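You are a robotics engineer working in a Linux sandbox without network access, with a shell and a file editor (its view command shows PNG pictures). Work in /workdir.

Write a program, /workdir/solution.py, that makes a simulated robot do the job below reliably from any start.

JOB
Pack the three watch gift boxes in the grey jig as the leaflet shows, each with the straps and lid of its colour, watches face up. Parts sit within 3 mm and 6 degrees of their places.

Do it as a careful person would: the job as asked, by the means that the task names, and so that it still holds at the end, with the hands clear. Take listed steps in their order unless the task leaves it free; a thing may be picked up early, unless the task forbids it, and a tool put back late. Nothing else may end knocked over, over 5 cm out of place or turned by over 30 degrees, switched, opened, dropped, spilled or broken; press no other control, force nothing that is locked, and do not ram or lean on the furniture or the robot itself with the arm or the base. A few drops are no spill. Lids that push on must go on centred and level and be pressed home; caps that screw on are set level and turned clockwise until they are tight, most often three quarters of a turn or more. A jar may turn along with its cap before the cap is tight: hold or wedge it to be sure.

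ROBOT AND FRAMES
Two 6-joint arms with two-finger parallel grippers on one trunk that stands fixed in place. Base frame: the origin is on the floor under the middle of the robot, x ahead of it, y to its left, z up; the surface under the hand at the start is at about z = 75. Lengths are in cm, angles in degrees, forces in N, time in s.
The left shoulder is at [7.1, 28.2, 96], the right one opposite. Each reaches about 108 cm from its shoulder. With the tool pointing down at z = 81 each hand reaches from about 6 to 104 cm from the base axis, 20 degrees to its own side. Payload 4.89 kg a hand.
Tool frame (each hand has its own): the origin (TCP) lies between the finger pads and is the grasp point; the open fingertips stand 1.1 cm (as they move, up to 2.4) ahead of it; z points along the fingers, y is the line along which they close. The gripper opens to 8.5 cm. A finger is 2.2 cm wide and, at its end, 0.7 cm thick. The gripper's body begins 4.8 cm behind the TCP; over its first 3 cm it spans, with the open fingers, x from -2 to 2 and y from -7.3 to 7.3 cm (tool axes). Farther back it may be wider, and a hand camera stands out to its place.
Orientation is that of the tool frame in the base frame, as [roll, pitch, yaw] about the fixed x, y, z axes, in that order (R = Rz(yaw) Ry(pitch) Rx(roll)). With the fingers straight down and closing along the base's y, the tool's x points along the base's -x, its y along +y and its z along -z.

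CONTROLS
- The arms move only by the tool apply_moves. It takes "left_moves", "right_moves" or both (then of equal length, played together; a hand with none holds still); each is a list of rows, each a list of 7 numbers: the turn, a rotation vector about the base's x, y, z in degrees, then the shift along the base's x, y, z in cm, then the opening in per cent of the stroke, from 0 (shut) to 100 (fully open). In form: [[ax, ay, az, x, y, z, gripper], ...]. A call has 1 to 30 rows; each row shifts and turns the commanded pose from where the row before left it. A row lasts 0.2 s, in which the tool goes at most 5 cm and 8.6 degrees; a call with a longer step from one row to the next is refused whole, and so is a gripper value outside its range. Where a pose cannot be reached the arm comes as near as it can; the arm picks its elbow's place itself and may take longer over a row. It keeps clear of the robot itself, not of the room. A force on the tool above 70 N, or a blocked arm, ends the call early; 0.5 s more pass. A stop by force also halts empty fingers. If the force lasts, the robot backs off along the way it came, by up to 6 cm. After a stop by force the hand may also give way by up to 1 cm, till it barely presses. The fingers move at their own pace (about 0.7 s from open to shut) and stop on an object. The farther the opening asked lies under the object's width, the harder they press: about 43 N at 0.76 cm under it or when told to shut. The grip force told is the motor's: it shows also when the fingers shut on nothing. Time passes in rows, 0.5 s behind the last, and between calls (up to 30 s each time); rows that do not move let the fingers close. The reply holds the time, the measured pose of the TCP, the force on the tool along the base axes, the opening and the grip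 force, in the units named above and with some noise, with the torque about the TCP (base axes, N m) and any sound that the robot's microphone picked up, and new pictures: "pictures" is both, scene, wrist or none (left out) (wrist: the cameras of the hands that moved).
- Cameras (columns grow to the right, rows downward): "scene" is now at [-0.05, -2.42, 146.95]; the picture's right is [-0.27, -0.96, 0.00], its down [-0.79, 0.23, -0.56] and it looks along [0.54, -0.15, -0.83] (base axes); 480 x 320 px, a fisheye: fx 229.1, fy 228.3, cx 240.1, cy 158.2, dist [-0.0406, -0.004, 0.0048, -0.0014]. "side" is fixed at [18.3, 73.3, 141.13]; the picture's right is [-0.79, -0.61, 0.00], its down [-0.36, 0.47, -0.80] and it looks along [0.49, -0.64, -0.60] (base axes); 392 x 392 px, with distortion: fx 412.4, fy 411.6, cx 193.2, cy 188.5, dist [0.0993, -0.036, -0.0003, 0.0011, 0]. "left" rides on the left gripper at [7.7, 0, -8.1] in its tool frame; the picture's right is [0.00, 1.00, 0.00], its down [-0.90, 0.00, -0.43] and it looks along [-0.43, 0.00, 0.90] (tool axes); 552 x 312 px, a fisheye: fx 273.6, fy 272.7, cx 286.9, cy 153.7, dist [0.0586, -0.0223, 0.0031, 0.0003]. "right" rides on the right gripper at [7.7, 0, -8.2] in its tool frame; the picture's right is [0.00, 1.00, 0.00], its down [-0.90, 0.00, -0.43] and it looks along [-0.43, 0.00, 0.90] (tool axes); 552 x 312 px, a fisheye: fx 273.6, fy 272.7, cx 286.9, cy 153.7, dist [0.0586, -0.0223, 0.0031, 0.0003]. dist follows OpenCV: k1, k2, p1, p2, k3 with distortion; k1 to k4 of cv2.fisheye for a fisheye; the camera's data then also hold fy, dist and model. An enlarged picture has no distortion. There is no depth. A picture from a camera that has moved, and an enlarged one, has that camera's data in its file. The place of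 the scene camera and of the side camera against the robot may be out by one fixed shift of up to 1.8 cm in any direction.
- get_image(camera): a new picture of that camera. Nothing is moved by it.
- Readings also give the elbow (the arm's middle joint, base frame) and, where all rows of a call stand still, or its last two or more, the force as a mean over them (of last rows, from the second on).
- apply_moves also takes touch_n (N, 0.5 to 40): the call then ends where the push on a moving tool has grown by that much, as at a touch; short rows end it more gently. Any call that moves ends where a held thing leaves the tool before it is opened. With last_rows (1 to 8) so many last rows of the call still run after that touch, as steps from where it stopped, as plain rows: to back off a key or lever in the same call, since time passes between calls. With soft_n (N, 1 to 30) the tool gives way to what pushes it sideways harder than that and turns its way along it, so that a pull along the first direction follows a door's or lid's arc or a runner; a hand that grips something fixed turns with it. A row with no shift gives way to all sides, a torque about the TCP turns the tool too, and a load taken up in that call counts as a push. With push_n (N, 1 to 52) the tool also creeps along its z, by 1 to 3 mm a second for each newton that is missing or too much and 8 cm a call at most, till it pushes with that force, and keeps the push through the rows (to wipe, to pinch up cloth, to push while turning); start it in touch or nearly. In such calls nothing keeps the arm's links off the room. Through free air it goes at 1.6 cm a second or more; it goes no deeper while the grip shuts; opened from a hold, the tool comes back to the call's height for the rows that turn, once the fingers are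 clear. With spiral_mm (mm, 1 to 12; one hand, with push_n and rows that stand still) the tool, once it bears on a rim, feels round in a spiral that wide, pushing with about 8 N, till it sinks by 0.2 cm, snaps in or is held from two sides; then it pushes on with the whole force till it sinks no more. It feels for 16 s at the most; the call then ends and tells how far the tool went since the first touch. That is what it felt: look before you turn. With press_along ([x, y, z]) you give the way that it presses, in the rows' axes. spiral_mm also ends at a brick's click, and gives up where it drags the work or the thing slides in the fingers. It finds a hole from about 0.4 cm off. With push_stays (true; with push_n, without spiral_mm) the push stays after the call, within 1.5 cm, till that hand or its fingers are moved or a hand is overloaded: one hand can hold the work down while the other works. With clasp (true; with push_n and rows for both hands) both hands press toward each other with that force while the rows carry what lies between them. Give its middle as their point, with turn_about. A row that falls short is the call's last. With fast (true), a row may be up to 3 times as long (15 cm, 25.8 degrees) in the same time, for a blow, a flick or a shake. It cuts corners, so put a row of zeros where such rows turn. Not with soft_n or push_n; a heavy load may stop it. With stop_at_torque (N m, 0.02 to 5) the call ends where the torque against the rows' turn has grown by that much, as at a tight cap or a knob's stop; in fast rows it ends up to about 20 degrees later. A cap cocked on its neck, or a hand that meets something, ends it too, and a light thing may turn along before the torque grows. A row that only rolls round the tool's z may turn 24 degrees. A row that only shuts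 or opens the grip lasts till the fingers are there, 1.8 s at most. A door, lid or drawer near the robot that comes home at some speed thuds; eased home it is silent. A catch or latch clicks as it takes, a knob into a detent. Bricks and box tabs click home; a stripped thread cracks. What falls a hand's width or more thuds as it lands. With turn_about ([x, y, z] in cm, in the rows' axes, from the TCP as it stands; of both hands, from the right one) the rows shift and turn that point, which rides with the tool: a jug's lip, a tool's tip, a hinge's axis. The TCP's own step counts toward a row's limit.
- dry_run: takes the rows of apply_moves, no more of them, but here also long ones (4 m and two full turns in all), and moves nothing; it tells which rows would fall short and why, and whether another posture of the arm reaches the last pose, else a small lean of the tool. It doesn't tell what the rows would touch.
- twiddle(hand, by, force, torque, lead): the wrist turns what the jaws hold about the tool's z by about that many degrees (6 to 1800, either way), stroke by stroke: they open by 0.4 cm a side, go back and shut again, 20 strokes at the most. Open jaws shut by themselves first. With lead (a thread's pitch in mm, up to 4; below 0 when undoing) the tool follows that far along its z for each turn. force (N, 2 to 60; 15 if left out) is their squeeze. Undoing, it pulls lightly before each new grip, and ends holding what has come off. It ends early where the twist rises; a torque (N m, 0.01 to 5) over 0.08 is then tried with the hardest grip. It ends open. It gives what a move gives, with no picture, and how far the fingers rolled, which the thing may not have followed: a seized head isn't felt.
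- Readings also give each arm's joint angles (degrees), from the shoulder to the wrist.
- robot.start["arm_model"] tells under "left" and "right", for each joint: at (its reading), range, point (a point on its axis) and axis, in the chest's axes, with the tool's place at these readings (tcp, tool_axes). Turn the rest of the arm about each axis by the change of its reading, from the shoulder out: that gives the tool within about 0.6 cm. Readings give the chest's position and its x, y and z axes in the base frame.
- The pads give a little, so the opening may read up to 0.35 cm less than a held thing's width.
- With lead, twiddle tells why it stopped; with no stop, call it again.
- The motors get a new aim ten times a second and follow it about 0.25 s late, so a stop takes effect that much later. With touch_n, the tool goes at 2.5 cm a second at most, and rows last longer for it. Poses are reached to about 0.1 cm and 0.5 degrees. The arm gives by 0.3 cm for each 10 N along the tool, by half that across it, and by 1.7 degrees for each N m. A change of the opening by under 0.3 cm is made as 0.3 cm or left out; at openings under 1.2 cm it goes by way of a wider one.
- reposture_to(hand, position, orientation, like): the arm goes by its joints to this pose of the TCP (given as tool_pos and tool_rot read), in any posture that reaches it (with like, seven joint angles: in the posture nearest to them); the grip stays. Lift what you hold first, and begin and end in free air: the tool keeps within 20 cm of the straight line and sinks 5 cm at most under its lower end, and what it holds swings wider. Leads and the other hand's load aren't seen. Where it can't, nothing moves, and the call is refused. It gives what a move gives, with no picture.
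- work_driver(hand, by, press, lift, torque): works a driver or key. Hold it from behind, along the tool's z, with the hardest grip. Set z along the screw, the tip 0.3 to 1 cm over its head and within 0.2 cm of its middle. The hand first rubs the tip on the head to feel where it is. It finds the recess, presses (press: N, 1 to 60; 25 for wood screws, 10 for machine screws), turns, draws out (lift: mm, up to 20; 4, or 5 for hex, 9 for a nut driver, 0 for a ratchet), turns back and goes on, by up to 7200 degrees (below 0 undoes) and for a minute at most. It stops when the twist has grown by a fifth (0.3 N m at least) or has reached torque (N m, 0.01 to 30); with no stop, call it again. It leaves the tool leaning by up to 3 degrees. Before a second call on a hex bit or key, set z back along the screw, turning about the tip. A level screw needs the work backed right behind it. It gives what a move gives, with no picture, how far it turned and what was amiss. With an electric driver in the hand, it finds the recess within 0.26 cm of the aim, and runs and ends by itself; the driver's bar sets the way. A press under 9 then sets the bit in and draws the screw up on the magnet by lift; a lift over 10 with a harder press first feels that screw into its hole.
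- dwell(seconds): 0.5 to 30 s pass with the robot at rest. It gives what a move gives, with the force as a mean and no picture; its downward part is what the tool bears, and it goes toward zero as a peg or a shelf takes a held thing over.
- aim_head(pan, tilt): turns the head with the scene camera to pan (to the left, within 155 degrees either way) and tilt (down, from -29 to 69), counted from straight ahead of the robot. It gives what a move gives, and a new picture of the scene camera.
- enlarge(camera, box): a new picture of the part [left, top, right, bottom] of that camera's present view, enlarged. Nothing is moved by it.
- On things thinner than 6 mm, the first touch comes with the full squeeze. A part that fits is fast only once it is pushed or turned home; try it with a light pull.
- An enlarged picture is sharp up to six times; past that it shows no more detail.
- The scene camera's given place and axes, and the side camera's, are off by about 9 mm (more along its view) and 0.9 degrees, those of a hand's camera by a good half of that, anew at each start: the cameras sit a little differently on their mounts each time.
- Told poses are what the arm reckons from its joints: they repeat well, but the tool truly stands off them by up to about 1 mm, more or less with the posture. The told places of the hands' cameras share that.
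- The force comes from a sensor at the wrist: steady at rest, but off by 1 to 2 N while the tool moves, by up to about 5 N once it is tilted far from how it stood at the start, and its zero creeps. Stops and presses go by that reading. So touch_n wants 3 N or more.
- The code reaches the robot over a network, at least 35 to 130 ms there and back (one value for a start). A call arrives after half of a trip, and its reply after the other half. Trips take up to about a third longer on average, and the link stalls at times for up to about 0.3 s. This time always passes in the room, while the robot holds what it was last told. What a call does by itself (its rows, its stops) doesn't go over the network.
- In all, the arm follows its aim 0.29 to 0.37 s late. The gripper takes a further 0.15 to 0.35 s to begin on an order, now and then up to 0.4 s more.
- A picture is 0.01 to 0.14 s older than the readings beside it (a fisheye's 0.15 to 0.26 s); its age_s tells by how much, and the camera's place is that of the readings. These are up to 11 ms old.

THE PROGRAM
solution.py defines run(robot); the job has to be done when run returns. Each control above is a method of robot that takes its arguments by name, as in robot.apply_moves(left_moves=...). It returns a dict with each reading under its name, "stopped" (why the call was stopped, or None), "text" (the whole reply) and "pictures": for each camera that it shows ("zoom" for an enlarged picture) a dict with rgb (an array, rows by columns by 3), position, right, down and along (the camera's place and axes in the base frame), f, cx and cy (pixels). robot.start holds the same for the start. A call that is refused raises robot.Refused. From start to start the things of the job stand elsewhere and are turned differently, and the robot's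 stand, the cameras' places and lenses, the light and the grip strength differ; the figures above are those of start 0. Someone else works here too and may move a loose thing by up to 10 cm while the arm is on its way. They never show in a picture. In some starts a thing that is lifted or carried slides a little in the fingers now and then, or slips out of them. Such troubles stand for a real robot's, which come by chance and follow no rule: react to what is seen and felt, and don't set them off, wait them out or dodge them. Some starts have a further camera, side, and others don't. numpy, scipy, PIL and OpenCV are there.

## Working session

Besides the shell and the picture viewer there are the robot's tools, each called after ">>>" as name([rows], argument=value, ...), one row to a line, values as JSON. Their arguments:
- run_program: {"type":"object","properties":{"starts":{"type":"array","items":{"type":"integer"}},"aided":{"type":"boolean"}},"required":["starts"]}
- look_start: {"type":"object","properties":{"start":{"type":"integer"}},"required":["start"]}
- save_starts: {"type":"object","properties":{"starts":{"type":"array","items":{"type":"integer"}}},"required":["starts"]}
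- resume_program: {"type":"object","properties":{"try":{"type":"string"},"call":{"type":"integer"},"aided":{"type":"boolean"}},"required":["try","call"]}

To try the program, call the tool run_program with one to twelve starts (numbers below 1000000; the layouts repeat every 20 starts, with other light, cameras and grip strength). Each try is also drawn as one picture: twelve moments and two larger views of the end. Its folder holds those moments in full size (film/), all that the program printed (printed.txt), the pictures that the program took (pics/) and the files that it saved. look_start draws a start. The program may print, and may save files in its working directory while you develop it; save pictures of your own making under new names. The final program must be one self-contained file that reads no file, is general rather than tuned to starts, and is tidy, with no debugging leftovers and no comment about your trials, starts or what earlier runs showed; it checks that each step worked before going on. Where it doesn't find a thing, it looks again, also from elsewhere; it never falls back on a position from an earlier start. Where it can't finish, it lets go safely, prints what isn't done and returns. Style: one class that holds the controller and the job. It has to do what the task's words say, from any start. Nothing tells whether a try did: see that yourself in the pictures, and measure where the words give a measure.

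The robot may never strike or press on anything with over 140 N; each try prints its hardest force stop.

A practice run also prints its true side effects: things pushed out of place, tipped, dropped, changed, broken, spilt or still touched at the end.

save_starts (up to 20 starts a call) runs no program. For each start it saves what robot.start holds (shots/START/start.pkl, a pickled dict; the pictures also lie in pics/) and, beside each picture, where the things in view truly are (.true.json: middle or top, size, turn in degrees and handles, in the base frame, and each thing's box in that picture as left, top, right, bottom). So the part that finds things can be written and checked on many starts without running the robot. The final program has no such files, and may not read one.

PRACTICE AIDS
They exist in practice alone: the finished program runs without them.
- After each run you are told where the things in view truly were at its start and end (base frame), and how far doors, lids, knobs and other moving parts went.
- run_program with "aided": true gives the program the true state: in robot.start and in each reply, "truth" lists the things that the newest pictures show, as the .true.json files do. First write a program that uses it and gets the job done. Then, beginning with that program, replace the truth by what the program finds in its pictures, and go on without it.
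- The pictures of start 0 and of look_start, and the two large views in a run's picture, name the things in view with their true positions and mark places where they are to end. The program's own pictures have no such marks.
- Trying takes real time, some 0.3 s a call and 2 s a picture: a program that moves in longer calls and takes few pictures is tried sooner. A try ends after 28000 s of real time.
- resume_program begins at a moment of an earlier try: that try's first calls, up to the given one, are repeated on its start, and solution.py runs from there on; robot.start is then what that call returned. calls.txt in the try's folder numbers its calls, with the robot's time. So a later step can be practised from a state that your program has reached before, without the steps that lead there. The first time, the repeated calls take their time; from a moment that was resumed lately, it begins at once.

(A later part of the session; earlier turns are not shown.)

```bash
cd /workdir && ls && wc -l part_*.py solution.py && diff -q part_ctrl.py good027/part_ctrl.py
```

```text
body.py
build.py
cal0.pkl
cal0.py
col.py
devlib.py
dr.py
drops.py
e1.py
e10.py
e11.py
e2.py
e3.py
e4.py
e5.py
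e6.py
e7.py
e8.py
e9.py
ed.py
flips.py
gaps.py
good022
good027
jigfit.py
jigfit2.py
lg.sh
mkres.py
mktour.py
mont.py
new_ctrl.txt
off.py
old
ov.py
part_ctrl.py
part_find.py
part_vision.py
pics
runs
rv.py
sh.sh
shots
solution.py
start0
stats.py
sv.py
t1.py
t10.py
t11.py
t12.py
t2.py
t3.py
t4.py
t5.py
t6.py
t7.py
t8.py
t9.py
tfind.py
tfind2.py
tour.py
v.png
v2.png
x1.py
x2.py
   984 part_ctrl.py
   294 part_find.py
   431 part_vision.py
  1709 solution.py
  3418 total
```

```bash
cd /workdir && cat part_vision.py
```

```text
"""Packs three watch gift boxes in the jig, in the order that the leaflet shows.

Lengths are in cm and angles in degrees.  A pose is a 4 x 4 matrix.  The frame of a part lies in the
middle of its underside, x along its length (away from the jig's tag once it is packed) and z up.  The
frame of a hand is its tool frame turned so that z is up and the camera looks along +x.
"""
from collections import Counter
from itertools import permutations, product
from types import SimpleNamespace

import cv2
import numpy as np
from scipy.ndimage import distance_transform_edt, gaussian_filter1d, maximum_filter
from scipy.optimize import least_squares
from scipy.spatial.transform import Rotation

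HANDS = ('left', 'right')
COLOURS = ('black', 'pink', 'blue')
COLOURED = ('bottom', 'straps', 'lid')
TOOL_TO_HAND = np.diag([-1.0, 1.0, -1.0])
STROKE = 8.5
TIP_REACH = ([0, 1.5, 2.8, 3.3, 4.5, 5.4, 6.5, 7.5, 8.5], [2.46, 2.45, 2.39, 2.34, 2.19, 2.03, 1.76, 1.45, 1.1])
PAD_HALF_WIDTH, PAD_THICKNESS = 1.1, 0.7
TABLE_Z = 75.0
PLATE_HEIGHT, PLATE_SHIFT, NEST_PITCH, TAG_X = 0.6, 0.75, 9.5, -7.49
LEAFLET_HALF_WIDTH, LEAFLET_HEIGHT, LEAFLET_LEAN = 21.0, 26.7, 14.7
FACE_CELL = 0.05


# ---------------------------------------------------------------- poses

def pose(x=0.0, y=0.0, z=0.0, yaw=0.0, pitch=0.0, roll=0.0):
    angles = np.radians([yaw, pitch, roll])
    (cy, cp, cr), (sy, sp, sr) = np.cos(angles), np.sin(angles)
    return np.array([[cy * cp, cy * sp * sr - sy * cr, cy * sp * cr + sy * sr, x],
                     [sy * cp, sy * sp * sr + cy * cr, sy * sp * cr - cy * sr, y],
                     [-sp, cp * sr, cp * cr, z],
                     [0, 0, 0, 1]])


def coordinates(matrix):
    """The six numbers that pose() takes."""
    return np.r_[matrix[:3, 3], Rotation.from_matrix(matrix[:3, :3]).as_euler('xyz', degrees=True)[::-1]]


def offset(origin, other):
    """The coordinates of one pose as seen from another."""
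    return coordinates(np.linalg.inv(origin) @ other)


def carry(matrix, points):
    return np.asarray(points, float) @ matrix[:3, :3].T + matrix[:3, 3]


def corners(xs, ys, zs):
    return np.array([(x, y, z) for x in xs for y in ys for z in zs], float)


def tip_reach(gap):
    """How far the fingertips stand below the TCP at this opening."""
    return float(np.interp(gap, *TIP_REACH))


# ---------------------------------------------------------------- shapes of the things

def ring(half_x, half_y, radius=0.0, spacing=0.3):
    """Points round a rounded rectangle, with their outward normals; sharp corners are left out."""
    points, normals = [], []
    for quarter in range(4):
        out = np.array([np.cos(quarter * np.pi / 2), np.sin(quarter * np.pi / 2)])
        along = np.array([-out[1], out[0]])
        away, half = (half_y, half_x - radius) if quarter % 2 else (half_x, half_y - radius)
        count = int(round(2 * half / spacing))
        for step in range(count):
            points.append(out * away + along * half * ((2 * step + 1) / count - 1))
            normals.append(out)
        count = int(round(radius * np.pi / 2 / spacing))
        for step in range(count):
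            angle = (step + 0.5) / count * np.pi / 2
            normals.append(out * np.cos(angle) + along * np.sin(angle))
            points.append(out * (away - radius) + along * half + normals[-1] * radius)
    return np.array(points), np.array(normals)


def edge_table(rows, **more):
    return SimpleNamespace(points=rows[:, :3], tangents=rows[:, 3:6], above=rows[:, 6:9], below=rows[:, 9:], **more)


def make_shape(length, width, height, radius=0.0, profile=None, marks=(), paint=(), detail=1.0, spacing=0.3,
               middle=0.0, lugs=0.0):
    """Describes a slab by its edges and by the brightness pattern on its top.

    profile lists (inset, z) of the side from top to bottom; marks are the outlines on the top, as
    (x, y, half_x, half_y, radius); paint lists such outlines with a brightness and a line width.
    lugs is the half width of the stretch at each end where something else makes the outline.
    An edge point shows when one of the faces above and below it looks at the camera and the other doesn't.
    """
    rows = []
    up = np.array([0.0, 0.0, 1.0])

    def add(points, normals, z, above, below):
        count = len(points)
        rows.append(np.c_[points, np.full(count, z), -normals[:, 1], normals[:, 0], np.zeros(count),
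                          np.broadcast_to(above, (count, 3)), np.broadcast_to(below, (count, 3))])

    points, normals = ring(length / 2, width / 2, radius, spacing)
    points, normals = (values[np.abs(points[:, 1]) >= lugs] for values in (points + (middle, 0), normals))
    profile = profile or [(0.0, height), (0.0, 0.0)]
    faces = [up] + [np.c_[normals * (z0 - z1), np.full(len(points), i0 - i1)]
                    for (i0, z0), (i1, z1) in zip(profile, profile[1:])] + [-up]
    for level, (inset, z) in enumerate(profile):
        sharp_top = level == 0 and len(profile) == 2
        add(points - inset * normals, normals, z, faces[level], -up if sharp_top else faces[level + 1])
    for x, y, half_x, half_y, bend in marks:
        points, normals = ring(half_x, half_y, bend, spacing)
        add(points + (x, y), normals, height, up, -up)

    x, y = np.meshgrid(np.arange(0.25 - length / 2, length / 2 - 0.25, FACE_CELL),
                       np.arange(0.25 - width / 2, width / 2 - 0.25, FACE_CELL), indexing='ij')
    pattern = np.zeros(x.shape, np.float32)
    for x0, y0, half_x, half_y, bend, value, line in paint:
        distance = outline_distance(x - x0, y - y0, half_x, half_y, bend)
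        pattern[np.abs(distance) < line / 2 if line else distance < 0] = value
    inside = outline_distance(x, y, length / 2, width / 2, radius) < -0.2
    return edge_table(np.vstack(rows), length=length, width=width, height=height, radius=radius, middle=middle,
                      face=np.stack([x + middle, y, np.full(x.shape, height)], -1), pattern=pattern, inside=inside,
                      detail=detail, rim=max(z for inset, z in profile if inset == 0))


def outline_distance(x, y, half_x, half_y, radius=0.0):
    """Signed distance to a rounded rectangle round the origin."""
    dx, dy = np.abs(x) - half_x + radius, np.abs(y) - half_y + radius
    return np.hypot(np.maximum(dx, 0), np.maximum(dy, 0)) + np.minimum(np.maximum(dx, dy), 0) - radius


def eased(height, radius, facets=2):
    """The profile of a side whose upper and lower edges are rounded."""
    bend = [(radius * (1 - np.sin(angle)), radius * (1 - np.cos(angle))) for angle in np.linspace(0, np.pi / 2, facets + 1)]
    return [(inset, height - z) for inset, z in bend] + bend[::-1]


def make_leaflet():
    """The foot and the two slanting sides of the standing leaflet; its frame lies in the middle of the foot."""
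    slant = np.array([LEAFLET_LEAN, 0.0, LEAFLET_HEIGHT])
    points = [(0.0, y, 0.2) for y in np.linspace(-1, 1, 60) * (LEAFLET_HALF_WIDTH - 0.5)]
    points += [slant * t + (0, side * LEAFLET_HALF_WIDTH, 0) for side in (-1, 1) for t in np.linspace(0.03, 0.6, 20)]
    tangents = np.array([(0.0, 1.0, 0.0)] * 60 + [slant / np.linalg.norm(slant)] * 40)
    up = np.tile([0.0, 0.0, 1.0], (100, 1))
    return edge_table(np.c_[points, tangents, up, -up])


POCKETS = {'watch': (2.4, 0.0, 2.2, 1.7, 0.0), 'charger': (-3.0, 0.0, 1.46, 1.46, 1.46)}
STRAPS = [(0.0, 1.03, 5.06, 0.86, 0.25), (1.65, -1.03, 3.42, 0.86, 0.25)]
WATCH_SCREEN, WATCH_BAR = (0.0, 0.0, 1.54, 1.3, 0.0), (-0.56, 0.0, 0.065, 0.65, 0.0)
CHARGER_DISC = (0.0, 0.0, 1.05, 1.05, 1.05)
INNER_RIM = (0.0, 0.0, 5.85, 2.55, 0.0)
WATCH_WITH_LUGS = 4.2
LID_LOGO = [(2.15, 0.0, 0.8, 0.79, 0.1, 1, 0.08), (-2.15, 0.0, 0.8, 0.79, 0.1, 1, 0.08),
            (0.0, 0.0, 1.35, 1.31, 0.3, 1, 0.12), (0.0, 0.0, 0.78, 0.0, 0.0, 1, 0.08)]
SHAPES = {
    'bottom': make_shape(12.0, 5.4, 1.9, profile=eased(1.9, 0.04), marks=[INNER_RIM]),
    'straps': make_shape(11.0, 4.5, 1.0, marks=STRAPS,
                         paint=[strap + (-1, 0) for strap in STRAPS] + [(-2.28, -1.03, 0.55, 0.94, 0.0, -0.5, 0)]),
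    'inlay': make_shape(11.5, 4.9, 2.0, marks=POCKETS.values(), paint=[p + (-1, 0) for p in POCKETS.values()]),
    'watch': make_shape(3.8, 3.2, 1.15, 0.7, eased(1.15, 0.42, 4), marks=[WATCH_SCREEN, WATCH_BAR], detail=0.5,
                        spacing=0.12, lugs=1.15,
                        paint=[WATCH_BAR + (1, 0), (0.19, 0.0, 0.27, 1.0, 0.0, 0.6, 0)]),
    'charger': make_shape(2.8, 2.8, 1.0, 1.4, [(0.0, 0.94), (0.0, 0.24)], marks=[CHARGER_DISC],
                          paint=[CHARGER_DISC + (-1, 0)], spacing=0.12),
    'lid': make_shape(12.0, 5.4, 2.4, profile=eased(2.4, 0.04), paint=LID_LOGO, detail=0.25,
                      marks=[(0.0, 0.0, 1.41, 1.37, 0.36), (0.0, 0.0, 1.29, 1.25, 0.24)]),
}
BLANK_STRAPS = make_shape(11.0, 4.5, 1.0)
GUIDE = make_shape(2.0, 2.0, 0.55)
JIG = make_shape(15.5, 28.98, PLATE_HEIGHT, profile=[(0.1, 0.6), (0.03, 0.57), (0.0, 0.5), (0.0, 0.0)],
                 marks=[(TAG_X, k * NEST_PITCH, 0.64, 2.8, 0.0) for k in (-1, 0, 1)], spacing=0.5, middle=-PLATE_SHIFT)
LEAFLET = make_leaflet()
WATCH_CYAN = make_shape(3.8, 3.2, 1.15, 0.7, paint=[WATCH_BAR + (1, 0)], detail=0.5)


def solid(shape):
    """The corners of the box that holds a shape."""
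    return corners((-shape.length / 2, shape.length / 2), (-shape.width / 2, shape.width / 2), (0, shape.height))


def finger_blocks(gap):
    """Convex blocks, in the hand's frame, that hold the fingers and their links."""
    inner, tip = gap / 2, -tip_reach(gap)
    blocks = []
    for side in (-1, 1):
        pad = np.vstack([corners((-1.15, 1.15), (inner, inner + 0.75), (tip,)),
                         corners((-1.15, 1.15), (inner, inner + 1.6), (tip + 3.8,))])
        link = np.vstack([corners((-1.6, 1.6), (inner + 0.3, inner + 2.4), (tip + 3.6,)),
                          corners((-2.0, 2.0), (min(inner, 2.0), inner + 3.4), (tip + 5.6,))])
        blocks += [pad * (1, side, 1), link * (1, side, 1)]
    return blocks


# ---------------------------------------------------------------- pictures

def project(view, points):
    """Pixels of points in an enlarged picture, with pixel middles at whole numbers."""
    local = (np.asarray(points, float) - view.camera[:3, 3]) @ view.camera[:3, :3]
    return local[..., :2] / np.maximum(local[..., 2:], 0.5) * view.f + view.centre


def sample(image, pixels):
    """The image's values at these pixels; zero outside it."""
    count = pixels.size // 2
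    flat = np.resize(pixels.astype(np.float32), (count // 256 + 1, 256, 2))
    values = cv2.remap(image, flat, None, cv2.INTER_LINEAR).astype(np.float32)
    return values.reshape(flat.size // 2, -1)[:count].reshape(pixels.shape[:-1] + image.shape[2:])


def cover(view, blocks, margin=0.0):
    """The mask of the pixels that these convex blocks take up, grown by a margin in cm."""
    mask = np.zeros(view.rgb.shape[:2], np.uint8)
    for block in blocks:
        hull = cv2.convexHull(np.round(project(view, block)).astype(np.int32))
        cv2.fillConvexPoly(mask, hull, 1)
        if margin:
            cv2.polylines(mask, [hull], True, 1, int(np.ceil(2 * margin * pixels_per_cm(view, block))))
    return mask > 0


def pixels_per_cm(view, points):
    return view.f / max(float((np.mean(points, 0) - view.camera[:3, 3]) @ view.camera[:3, 2]), 2.0)


def shows(view, points):
    """Which points lie in the picture and are not behind the fingers or what they hold."""
    return sample(view.clear, project(view, points)) == 255


def white_gain(pixels):
    """The factors for red, green and blue that make the pale ones among these pixels grey."""
    pixels = pixels[(pixels.min(1) > 0.75 * pixels.max(1)) & (pixels.max(1) < 250)].astype(np.float32)
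    if len(pixels) < 20:
        return np.ones(3, np.float32)
    pale = pixels[pixels[:, 1] >= np.percentile(pixels[:, 1], 70)]
    return np.median(pale.mean(1, keepdims=True) / np.maximum(pale, 1), 0)


def colours_at(view, points):
    """Red, green and blue at these points, with the camera's colour cast taken out."""
    return np.minimum(sample(view.smooth, project(view, points)) * view.gain, 255 * view.gain.min())


def materials(view, points):
    """How much the picture looks like each material at these points, from 0 to 1."""
    def ramp(value, low, high):
        return np.clip((value - low) / (high - low), 0, 1)

    colours = colours_at(view, points)
    level = np.log(colours + 8)
    red, blue = level[..., 0] - level[..., 1], level[..., 2] - level[..., 1]
    maps = {'green': ramp(-np.maximum(red, blue), 0.05, 0.13),
            'blue': ramp(blue, 0.15, 0.3) * ramp(-red, 0.02, 0.15),
            'pink': ramp(red, 0.08, 0.17) * ramp(blue, -0.07, 0.0) * ramp(colours[..., 0], 45, 75),
            'brown': ramp(red - blue, 0.15, 0.3) * ramp(-blue, 0.03, 0.11) * ramp(red, -0.06, 0.02)}
    maps['neutral'] = np.clip(1 - sum(maps.values()), 0, 1)
    maps['white'] = maps['neutral'] * ramp(colours.max(-1), 80, 125)
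    maps['black'] = maps['neutral'] - maps['white']
    return maps


def edge_strength(view, shape, where, reach, lowest):
    """For the shape's edge points that show: the picture's edges across them, within reach (cm)."""
    sight = carry(np.linalg.inv(where), view.camera[:3, 3]) - shape.points
    seen = ((sight * shape.above).sum(1) > 0) != ((sight * shape.below).sum(1) > 0)
    seen &= (shape.points[:, 2] >= lowest) & shows(view, carry(where, shape.points))
    if not seen.any():
        return None
    points = shape.points[seen]
    pixels = project(view, carry(where, points))
    along = project(view, carry(where, points + 0.01 * shape.tangents[seen])) - pixels
    along /= np.linalg.norm(along, axis=1, keepdims=True) + 1e-9
    across = along[:, ::-1] * (-1, 1)
    scale = pixels_per_cm(view, carry(where, points))
    count = int(2 * (reach * scale + 4))
    steps = np.arange(-count, count + 1) / 2
    grid = pixels[:, None] + steps[:, None] * across[:, None]
    profile = sample(view.rgb, grid[:, :, None] + np.arange(-2, 3)[:, None] * along[:, None, None]).mean(2)
    slope = np.linalg.norm(gaussian_filter1d(profile, 1.8, axis=1, order=1, mode='nearest'), axis=2) * 2
    peak = (slope == maximum_filter(slope, (1, 5))) & (sample(view.clear, grid) == 255)
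    peak[:, :4] = peak[:, -4:] = False
    before, after = np.roll(slope, 1, 1), np.roll(slope, -1, 1)
    places = steps + 0.25 * (after - before) / np.maximum(2 * slope - before - after, 1e-6) * peak
    return SimpleNamespace(points=points, pixels=pixels, across=across, places=places, scale=scale,
                           strength=peak * slope ** 2 / (slope ** 2 + 0.36 * (profile.mean(2) + 20)))


def fit_edges(shape, scene, start, spread, reaches, lowest=-1.0):
    """Adjusts parameters until the shape's edges lie on edges in the pictures.

    scene(parameters) gives the (view, pose) pairs; spread is how far each parameter may be from its
    start, 0 to keep it.  Returns the parameters and the share of the edge points that found an edge.
    """
    start, spread = np.array(start, float), np.array(spread, float)
    free = np.flatnonzero(spread)
    values, support = start.copy(), 0.0
    for reach in reaches:
        cuts = [edge_strength(view, shape, where, 2 * reach, lowest) for view, where in scene(values)]
        if sum(len(cut.points) for cut in cuts if cut) < 10:
            return values, 0.0

        def shifts(parameters):
            return [((project(view, carry(where, cut.points)) - cut.pixels) * cut.across).sum(1)
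                    for (view, where), cut in zip(scene(parameters), cuts) if cut]

        slopes = np.stack([np.concatenate(shifts(values + 1e-3 * np.eye(len(values))[k])) / 1e-3 for k in free], 1)
        for _ in range(3):
            misses, weights, found = [], [], []
            for cut, shift in zip(filter(None, cuts), shifts(values)):
                width = max(reach * cut.scale, 0.8)
                miss = cut.places - shift[:, None]
                liking = cut.strength * np.exp(-0.5 * (miss / width) ** 2)
                best = np.arange(len(miss)), liking.argmax(1)
                misses.append(miss[best])
                found.append(liking[best])
                weights.append(liking[best] / width ** 2)
            misses, weights = np.concatenate(misses), np.concatenate(weights)
            normal = slopes.T @ (slopes * weights[:, None]) + np.diag(spread[free] ** -2.0)
            values[free] += np.linalg.solve(normal, slopes.T @ (weights * misses) - (values - start)[free] / spread[free] ** 2)
            support = float(np.concatenate(found).mean())
    return values, support


def search_edges(shape, views, where, ranges, lowest=-1.0):
    """The poses near this one whose edges meet the most edges in the pictures, best first; ranges are per coordinate."""
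    size = np.ptp(shape.points[:, :2], axis=0).max() / 2
    free = np.flatnonzero(ranges)
    lever = np.array([1, 1, 1] + [np.radians(size)] * 3)
    step = max(ranges * lever) / 8
    axes = [np.linspace(-ranges[k], ranges[k], 2 * int(np.ceil(ranges[k] * lever[k] / step)) + 1) for k in free]
    trials = np.stack(np.meshgrid(*axes, indexing='ij'), -1).reshape(-1, len(free))
    scores = -1e-3 * ((trials / np.array(ranges)[free]) ** 2).sum(1)
    for view in views:
        cut = edge_strength(view, shape, where, 14 * step, lowest)
        if cut is None:
            continue
        moved = [project(view, carry(where @ pose(*1e-3 * np.eye(6)[k]), cut.points)) for k in free]
        slopes = np.stack([((pixels - cut.pixels) * cut.across).sum(1) / 1e-3 for pixels in moved])
        width = max(1.2 * step * cut.scale, 1.5)
        span = np.arange(-int(2 * width), int(2 * width) + 1)
        table = np.max([np.roll(cut.strength, k, 1) * np.exp(-0.5 * (k / width) ** 2) for k in span], 0)
        columns = np.clip(np.rint(2 * trials @ slopes).astype(int) + table.shape[1] // 2, 0, table.shape[1] - 1)
        scores += table[np.arange(len(table)), columns].sum(1)
    tops = np.flatnonzero(scores == maximum_filter(scores.reshape([len(axis) for axis in axes]), 3).ravel())
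    return [where @ pose(*trials[k] @ np.eye(6)[free]) for k in tops[np.argsort(-scores[tops])[:5]]]


def locate(shape, views, where, spread, ranges=None, lowest=-1.0, tries=4):
    """Refines a pose from pictures, after a search if ranges are given.  Returns it and the share of its edges found."""
    def fit(start, reach):
        change, support = fit_edges(shape, lambda c: [(view, start @ pose(*c)) for view in views], np.zeros(6), spread,
                                    (reach, reach / 2, 0.025), lowest)
        return start @ pose(*change), support

    def best(fits):
        limits = np.where(ranges[:3], 1.5 * np.array(ranges[:3]) + 0.03, np.inf)
        return max(fits, key=lambda fit: fit[1] - 0.2 * (np.abs(offset(where, fit[0])[:3]) > limits).any())

    if ranges is None:
        return fit(where, 0.04)
    starts = search_edges(shape, views, where, np.array(ranges, float), lowest)
    fits = [fit(start, max(max(ranges[:3]) / 8, 0.06)) for start in starts[:tries]]
    if tries > 1:
        fits.append(fit(where, 0.04))
        fits += [fit(best(fits)[0] @ pose(x), 0.04) for x in (-0.3, -0.15, 0.15, 0.3)]
    return best(fits)


def without(view, blocks, margin=0.06):
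    """The picture with what lies behind these convex blocks marked as hidden."""
    return SimpleNamespace(**{**vars(view), 'clear': view.clear * ~cover(view, blocks, margin)})


def brown_only(view):
    """The picture with nothing left but the brown of the inlays."""
    amount = np.maximum(view.rgb @ (np.float32([0.5, 0.5, -1]) * view.gain), 0) + 130
    return SimpleNamespace(**{**vars(view), 'rgb': np.dstack([amount] * 3).astype(np.float32)})


def pattern_match(view, shape, where, mix=(0, 1, 0)):
    """Correlation of the detail painted on the shape's top with a mix of the picture's red, green and blue."""
    points = carry(where, shape.face)
    used = shape.inside & shows(view, points)
    if used.sum() < 0.3 * shape.inside.sum():
        return 0.0
    weight = used.astype(np.float32)

    def detail(image, blur):
        fine, coarse = (cv2.GaussianBlur(image * weight, (0, 0), b) / (cv2.GaussianBlur(weight, (0, 0), b) + 1e-6)
                        for b in (blur, shape.detail / FACE_CELL))
        return (fine - coarse)[used]

    expected = detail(shape.pattern, max(1.0, 18 / pixels_per_cm(view, where[None, :3, 3])))
    found = detail(sample(view.rgb, project(view, points)) @ np.float32(mix), 1.0)
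    return float(expected @ found / (np.linalg.norm(expected) * np.sqrt(found @ found + len(found)) + 1e-6))


def top_points(view, shape, where):
    """Points spread over what shows of the shape's top."""
    points = carry(where, shape.face[::3, ::3][shape.inside[::3, ::3]])
    return points[shows(view, points)]


def share(view, shape, where, material):
    """How much of the top that shows has this material's colour."""
    points = top_points(view, shape, where)
    return float(materials(view, points)[material].mean()) if len(points) else 0.0


def bleached(view, shape, where):
    """Whether bright light has all but wiped out the print on a top."""
    return (sample(view.smooth, project(view, carry(where, shape.face[::3, ::3])))[..., 1] > 235).mean() > 0.8


def tint(view, shape, where):
    """The colour of the darker part of a top, which neither print nor shine disturbs.  Bright light bleaches pink."""
    points = top_points(view, shape, where)
    colours = colours_at(view, points[materials(view, points)['green'] < 0.5]) if len(points) else points
    if len(colours) <= 0.6 * len(points):
        return None
    red, green, blue = np.log(np.median(colours[colours[:, 1] <= np.percentile(colours[:, 1], 40)], 0) + 8)
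    if blue - red > 0.33:
        return 'blue'
    if green - blue > 0.1:
        return 'brown'
    return 'pink' if red - green > 0.12 or green > np.log(213) else 'black'
```

```bash
cd /workdir && cat part_find.py
```

```text
# ---------------------------------------------------------------- finding things

def top_view(views, names, z, middle, half_size, cell):
    """The materials on a level square as seen from above, and a last layer that tells which cells show."""
    steps = np.arange(-half_size, half_size + cell / 2, cell)
    points = corners(middle[0] + steps, middle[1] + steps, (z,)).reshape(len(steps), len(steps), 3)
    total, weight = np.zeros(points.shape[:2] + (len(names),), np.float32), np.zeros(points.shape[:2], np.float32)
    for view in views:
        sight = view.camera[:3, 3] - points
        steep = shows(view, points) * (sight[..., 2] / np.linalg.norm(sight, axis=2)) ** 12
        amounts = materials(view, points)
        total += np.stack([amounts[name] for name in names], -1) * steep[..., None]
        weight += steep
    layers = np.dstack([total / np.maximum(weight, 1e-9)[..., None], weight > 0]).astype(np.float32)
    return SimpleNamespace(layers=layers, points=points, cell=cell)


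def rectangles(top, inner, border, yaws):
    """For each yaw: the layers' means inside a rectangle at each cell and in a border round it."""
    size = len(top.layers)
    inner = np.array([2 * int(side / top.cell / 2) + 1 for side in inner[::-1]])
    outer = inner + 2 * int(border / top.cell)
    for yaw in yaws:
        turn = cv2.getRotationMatrix2D(((size - 1) / 2,) * 2, -yaw, 1.0)
        turned = cv2.warpAffine(top.layers, turn, (size, size))
        inside, both = (cv2.boxFilter(turned, -1, tuple(k), normalize=False, borderType=cv2.BORDER_CONSTANT)
                        for k in (inner, outer))
        means = inside / inner.prod(), (both - inside) / (outer.prod() - inner.prod())
        yield yaw, *(cv2.warpAffine(m, turn, (size, size), flags=cv2.WARP_INVERSE_MAP | cv2.INTER_LINEAR) for m in means)


def peaks(scores_by_yaw, points, span, least):
    """The peaks in layers of scores, given for each yaw, as (layer, x, y, yaw), best first."""
    best = turns = None
    for yaw, scores in scores_by_yaw:
        if best is None:
            best, turns = scores, np.full(scores.shape, float(yaw))
        turns[scores > best] = yaw
        best = np.maximum(best, scores)
    cells = np.argwhere((best == maximum_filter(best, (span, span, 1))) & (best > least))
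    return [(k, *points[i, j, :2], turns[i, j, k]) for i, j, k in sorted(cells, key=lambda cell: -best[tuple(cell)])]


def best_rectangles(top, inner, border, yaws, rate, least):
    """The peaks of rate(inside, border), which gives some layers of scores."""
    scores = ((yaw, rate(inside, around)) for yaw, inside, around in rectangles(top, inner, border, yaws))
    return peaks(scores, top.points, int(min(inner) / top.cell), least)


def edge_field(image):
    """The edges in an image as complex numbers of length up to 1, whose angle is twice that of the edge's normal."""
    along_rows, along_columns = np.gradient(cv2.GaussianBlur(image, (0, 0), 1.0), axis=(0, 1))
    field = ((along_rows + 1j * along_columns) ** 2).sum(2)
    return field / (np.abs(field) + 0.05)


def top_edges(shape):
    return (shape.above[:, 2] == 1) & (shape.below[:, 2] == -1) | (shape.points[:, 2] == shape.rim)


def best_outlines(view, shape, floor, middle, radius, yaws, least):
    """The peaks of how well the picture's edges run along those on the top of a shape that lies at this height."""
    cell = 0.2 if shape.length > 5 else 0.13
    steps = np.arange(-radius - shape.length / 2, radius + shape.length / 2, cell)
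    points = corners(middle[0] + steps, middle[1] + steps, (floor + shape.height,)).reshape(len(steps), len(steps), 3)
    blur = 0.5 * cell * pixels_per_cm(view, points[len(steps) // 2])
    image = sample(cv2.GaussianBlur(np.sqrt(view.rgb + np.float32(20)), (0, 0), blur), project(view, points))
    field = edge_field(image) * shows(view, points)
    used = top_edges(shape)
    half = int(np.hypot(shape.length, shape.width) / 2 / cell) + 1

    def scores(yaw):
        kernel = np.zeros((2 * half + 1,) * 2, np.complex64)
        cells = np.rint(carry(pose(yaw=yaw), shape.points[used])[:, :2] / cell).astype(int) + half
        np.add.at(kernel, tuple(cells.T), -(carry(pose(yaw=yaw), shape.tangents[used]) @ (1, 1j, 0)) ** 2 / used.sum())
        return sum(cv2.filter2D(part(field).copy(), -1, part(kernel).copy()) for part in (np.real, np.imag))[..., None]

    return peaks(((yaw, scores(yaw)) for yaw in yaws), points, int(0.7 * shape.width / cell), least)


def find_fixtures(views):
    """The rough poses of the jig and of the leaflet behind it, or None."""
    top = top_view(views, ['green'], TABLE_Z + 0.3, (68, 0), 60, 0.4)

    def like_jig(inside, around):
        return around[..., :1] - 2 * inside[..., :1] - (1 - inside[..., 1:])

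    def like_leaflet(inside, around):
        return around[..., :1] / np.maximum(around[..., 1:], 0.5) - 2 * inside[..., :1] - (inside[..., 1:] < 0.5)

    for _, x, y, yaw in best_rectangles(top, (15.4, 28.9), 2.0, range(-30, 31, 2), like_jig, 0.45)[:1]:
        jig = pose(x, y, TABLE_Z, yaw) @ pose(PLATE_SHIFT)
        for _, x, y, yaw in best_rectangles(top, (5.0, 42.0), 1.6, range(-30, 31, 2), like_leaflet, 0.2):
            if 9 < x - jig[0, 3] < 32 and abs(y - jig[1, 3]) < 25:
                return jig, pose(x, y, TABLE_Z, yaw) @ pose(-2.5)
    return None


def leaflet_block(leaflet):
    points = np.vstack([corners((0, 1.35 * LEAFLET_LEAN), (-LEAFLET_HALF_WIDTH, LEAFLET_HALF_WIDTH), (0,)),
                        corners((LEAFLET_LEAN,), (-LEAFLET_HALF_WIDTH, LEAFLET_HALF_WIDTH), (LEAFLET_HEIGHT,))])
    return carry(leaflet, points)


def ways_round(kind):
    """The turns that leave a part's outline much as it is, but not its face."""
    return {'straps': (0, 180), 'inlay': (0, 180), 'watch': (0, 180, 90, 270)}.get(kind, (0,))


def examine(view, kinds, guess):
    """Which of these kinds of part lies flat about here, and exactly how.  None if none of them fits."""
    parts = []
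    for kind in kinds:
        shape = SHAPES[kind]
        ranges = (1.2, 1.2, 0, 9, 0, 0) if shape.length > 5 else (0.6, 0.6, 0, 15 * (kind == 'watch'), 0, 0)
        spread = (0.3, 0.3, 0.15, 5 * (kind != 'charger'), 0, 0)
        for turn in ways_round(kind):
            if has_colour(view, kind, guess @ pose(yaw=turn), 0.7):
                parts.append(judge(view, kind, *locate(shape, [view], guess @ pose(yaw=turn), spread, ranges, tries=1)))
        if any(part and part.score > 1.4 for part in parts):
            break
    return max(filter(None, parts), key=lambda part: part.score, default=None)


def has_colour(view, kind, where, leniency=1.0):
    """Whether the top at this pose shows a colour that such a part has."""
    def amount(material):
        return share(view, SHAPES[kind], where, material) / leniency

    if kind == 'watch':
        return amount('neutral') + amount('blue') > 0.8
    if kind == 'charger':
        return amount('white') > 0.7
    return tint(view, SHAPES[kind], where) in (('brown',) if kind == 'inlay' else COLOURS)


def judge(view, kind, where, support):
    """The part with a score, if the picture bears out its colour, edges and pattern at this pose."""
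    shape = SHAPES[kind]
    if support < (0.45 if kind == 'bottom' else 0.25) or shows(view, carry(where, shape.face[::5, ::5])).mean() < 0.85:
        return None
    if kind == 'bottom':
        logo = pattern_match(view, SHAPES['lid'], where @ pose(z=shape.height - SHAPES['lid'].height))
        match = 0.7 - max(logo, 0) - 0.5 * share(view, shape, where, 'white')
    else:
        match = pattern_match(view, shape, where)
    if kind == 'watch':
        match = min(match, pattern_match(view, WATCH_CYAN, where, (-1, 0.5, 0.5))) + 0.1
    if kind == 'charger':
        match = max(match, support)
    if kind == 'straps' and bleached(view, shape, where) and locate(BLANK_STRAPS, [view], where, (0.1,) * 6)[1] > 0.65:
        match = 0.6 + 0.4 * match
    if match < 0.5 or share(view, shape, where, 'green') > 0.12 or not has_colour(view, kind, where):
        return None
    return SimpleNamespace(kind=kind, colour=tint(view, shape, where) if kind in COLOURED else None, shape=shape,
                           pose=where, score=support + match, support=support, match=match, flat=True)


def find_parts(view, middle, radius, floor):
    """The parts that show whole in this picture, within radius of a point and lying flat at this height."""
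    top = top_view([view], ('neutral', 'pink', 'blue', 'brown'), floor + 1.5, middle, radius + 7, 0.25)

    def long_part(inside, around):
        contrast = inside - around - (1 - around[..., 4:])
        pale = np.maximum(contrast[..., :1], 0) * np.float32([0, 1, 1, 1])
        return (contrast[..., :4] + pale) * (inside[..., :4] > 0.2)

    guesses = [(('inlay', 'lid', 'straps', 'bottom'), x, y, yaw)
               for _, x, y, yaw in best_rectangles(top, (11.8, 5.2), 1.0, range(0, 180, 6), long_part, 0.4)]
    for kind, yaws in (('charger', (0,)), ('watch', range(0, 180, 12))):
        guesses += [((kind,), x, y, yaw)
                    for _, x, y, yaw in best_outlines(view, SHAPES[kind], floor, middle, radius, yaws, 0.3)[:12]]
    parts = []
    for kinds, x, y, yaw in guesses:
        if np.hypot(x - middle[0], y - middle[1]) < radius and not any(covers(part, (x, y)) for part in parts):
            parts += filter(None, [examine(view, kinds, pose(x, y, floor, yaw))])
    return parts


STEEPEST = 48


def height_map(things, middle, floor, hollow=False, grown=0.0):
    """A function that gives the height of what is known to lie under points; with hollow, open boxes are empty."""
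    cell, count = 0.1, 500
    steps = (np.arange(count) - count / 2) * cell
    grid = corners(middle[0] + steps, middle[1] + steps, (floor,))
    heights = np.full(len(grid), floor, np.float32)
    for shape, where in things:
        x, y, _ = carry(np.linalg.inv(where), grid).T
        aside = outline_distance(x - shape.middle, y, shape.length / 2, shape.width / 2, shape.radius)
        inside = (aside < grown) & ~((aside < -0.15 - grown) & (hollow and shape is SHAPES['bottom']))
        heights[inside] = np.maximum(heights[inside], where[2, 3] + shape.height)
    heights = heights.reshape(count, count).T.copy()
    return lambda points: np.maximum(sample(heights, (points[..., :2] - grid[0, :2]) / cell), floor)


def find_stray(views, kind, colour, middle, radius, floor, things):
    """A fallen part near a point, which may lie askew or on other things, or None.

    Tries many poses at random, lets the likeliest creep toward the edges in the pictures and checks the best.
    """
    shape, random = SHAPES[kind], np.random.default_rng(0)
    ground, footing = (height_map(things, middle, floor, kind not in ('bottom', 'lid'), grown) for grown in (0, 0.3))
    edges = np.flatnonzero(top_edges(shape))
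    edges = edges[np.linspace(0, len(edges) - 1, 48).astype(int)]
    patch = corners(np.linspace(-0.4, 0.4, 5) * shape.length, np.linspace(-0.35, 0.35, 3) * shape.width, (0,))
    own = {'inlay': 'brown', 'watch': 'black', 'charger': 'white'}.get(kind, colour)
    size = np.degrees([2 / shape.length, 4 / shape.length, 4 / shape.width])

    def placed(trials, points):
        turns = Rotation.from_euler('ZYX', trials[:, 3:], degrees=True).as_matrix().astype(np.float32)
        return (turns @ np.float32(points - (0, 0, shape.height)).T).transpose(0, 2, 1) + np.float32(trials[:, None, :3])

    def is_known(tops):
        twins = np.reshape([carry(where, (0, 0, other.height)) for other, where in things if other is shape], (-1, 3))
        return (np.linalg.norm(tops[:, None, :3] - twins, axis=2) < 0.8).any(1)

    def fields(view, blur):
        scale = 1 / (blur * pixels_per_cm(view, np.array([[*middle, floor]])))
        image = cv2.GaussianBlur(np.sqrt(view.rgb + np.float32(20)), (0, 0), 0.5 / scale)
        field = edge_field(cv2.warpAffine(image, np.eye(2, 3) * scale, np.int32(np.array(image.shape[1::-1]) * scale)))
        return view, scale, np.float32(np.dstack([field.real, field.imag]))

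    def rate(trials, maps):
        points, ends = placed(trials, shape.points[edges]), placed(trials, shape.points[edges] + 0.1 * shape.tangents[edges])
        tops, undersides = placed(trials, patch + (0, 0, shape.height)), placed(trials, patch)
        scores = -np.clip(ground(undersides) - undersides[..., 2] - 0.45, 0, 1).mean(1) - is_known(trials)
        scores -= 0.1 * np.clip((undersides[..., 2] - footing(undersides)).min(1) - 0.7, 0, 2)
        scores -= np.cos(np.radians(trials[:, 4:])).prod(1) < np.cos(np.radians(STEEPEST))
        for view, scale, field in maps:
            pixels = project(view, points)
            along = (project(view, ends) - pixels) @ (1j, 1)
            response = -(sample(field, pixels * scale) @ (1, 1j) * np.conj(along / (np.abs(along) + 1e-9)) ** 2).real
            amounts = materials(view, tops)
            colouring = amounts[own] * shows(view, tops) - amounts['green']
            scores += ((response * shows(view, points)).mean(1) + 0.2 * colouring.mean(1)) / len(maps)
        return scores

    def distinct(trials, scores, count):
        order = np.argsort(-scores)
        cells = np.rint(trials[order][:, [0, 1, 3]] / (1.2, 1.2, 20))
        return trials[order[np.sort(np.unique(cells, axis=0, return_index=True)[1])[:count]]]

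    maps = [fields(view, 0.3 if shape.length > 5 else 0.15) for view in views]
    seeds = []
    for _ in range(12):
        trials = np.c_[middle + random.uniform(-radius, radius, (10000, 2)), np.zeros(10000), random.uniform(0, 360, 10000),
                       random.normal(0, (8, 12) if shape.length > 5 else 15, (10000, 2))]
        undersides = placed(trials, patch)
        trials[:, 2] = (ground(undersides) - undersides[..., 2]).max(1)
        seeds.append(distinct(trials, rate(trials, maps[:1]), 500))
    trials = np.vstack(seeds)
    for blur, count, rounds in ((0.3, 300, 4), (0.2, 100, 8), (0.12, 30, 16), (0.06, 12, 16)):
        blur *= 1.0 if shape.length > 5 else 0.6
        maps = [fields(view, blur) for view in views]
        trials = distinct(trials, rate(trials, maps), count)
        for _ in range(rounds):
            steps = random.normal(0, blur, (len(trials), 30, 6)) * np.r_[1, 1, 2, size] * random.uniform(0, 2, (1, 30, 1))
            steps[:, 0] = 0
            brood = trials[:, None] + steps
            trials = brood[np.arange(len(trials)), rate(brood.reshape(-1, 6), maps).reshape(-1, 30).argmax(1)]
    parts = []
    for values in distinct(trials, rate(trials, maps), 8):
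        for turn in ways_round(kind):
            guess = pose(*values) @ pose(z=-shape.height, yaw=turn)
            spread = (0.3, 0.3, 0.3, 3 * (kind != 'charger'), 5, 5)
            where, support = locate(shape, views, guess, spread, (0.4, 0.4, 0, 0, 0, 0), tries=2)
            undersides = carry(where, patch)
            if (ground(undersides) - undersides[:, 2]).mean() > 0.6 or is_known(carry(where, [(0, 0, shape.height)])).any():
                continue
            parts += [part for view in views if (part := judge(view, kind, where, support)) and part.colour == colour]
    part = max(parts, key=lambda part: part.score, default=None)
    if part:
        heights = carry(part.pose, patch)[:, 2] - floor
        part.flat = bool(np.abs(heights).max() < 0.3)
        part.score -= min(abs(heights.mean()), 0.4)
        if part.flat:
            x, y, _, yaw, _, _ = coordinates(part.pose)
            part.pose = pose(x, y, floor, yaw)
    return part


def distance_to(part, points):
    """How far points lie outside a part's outline, seen from above."""
    shape = part.shape
    local = (np.asarray(points)[..., :2] - part.pose[:2, 3]) @ part.pose[:2, :2]
    return outline_distance(local[..., 0], local[..., 1], shape.length / 2, shape.width / 2, shape.radius)


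def covers(part, point):
    return distance_to(part, point) < 0
```

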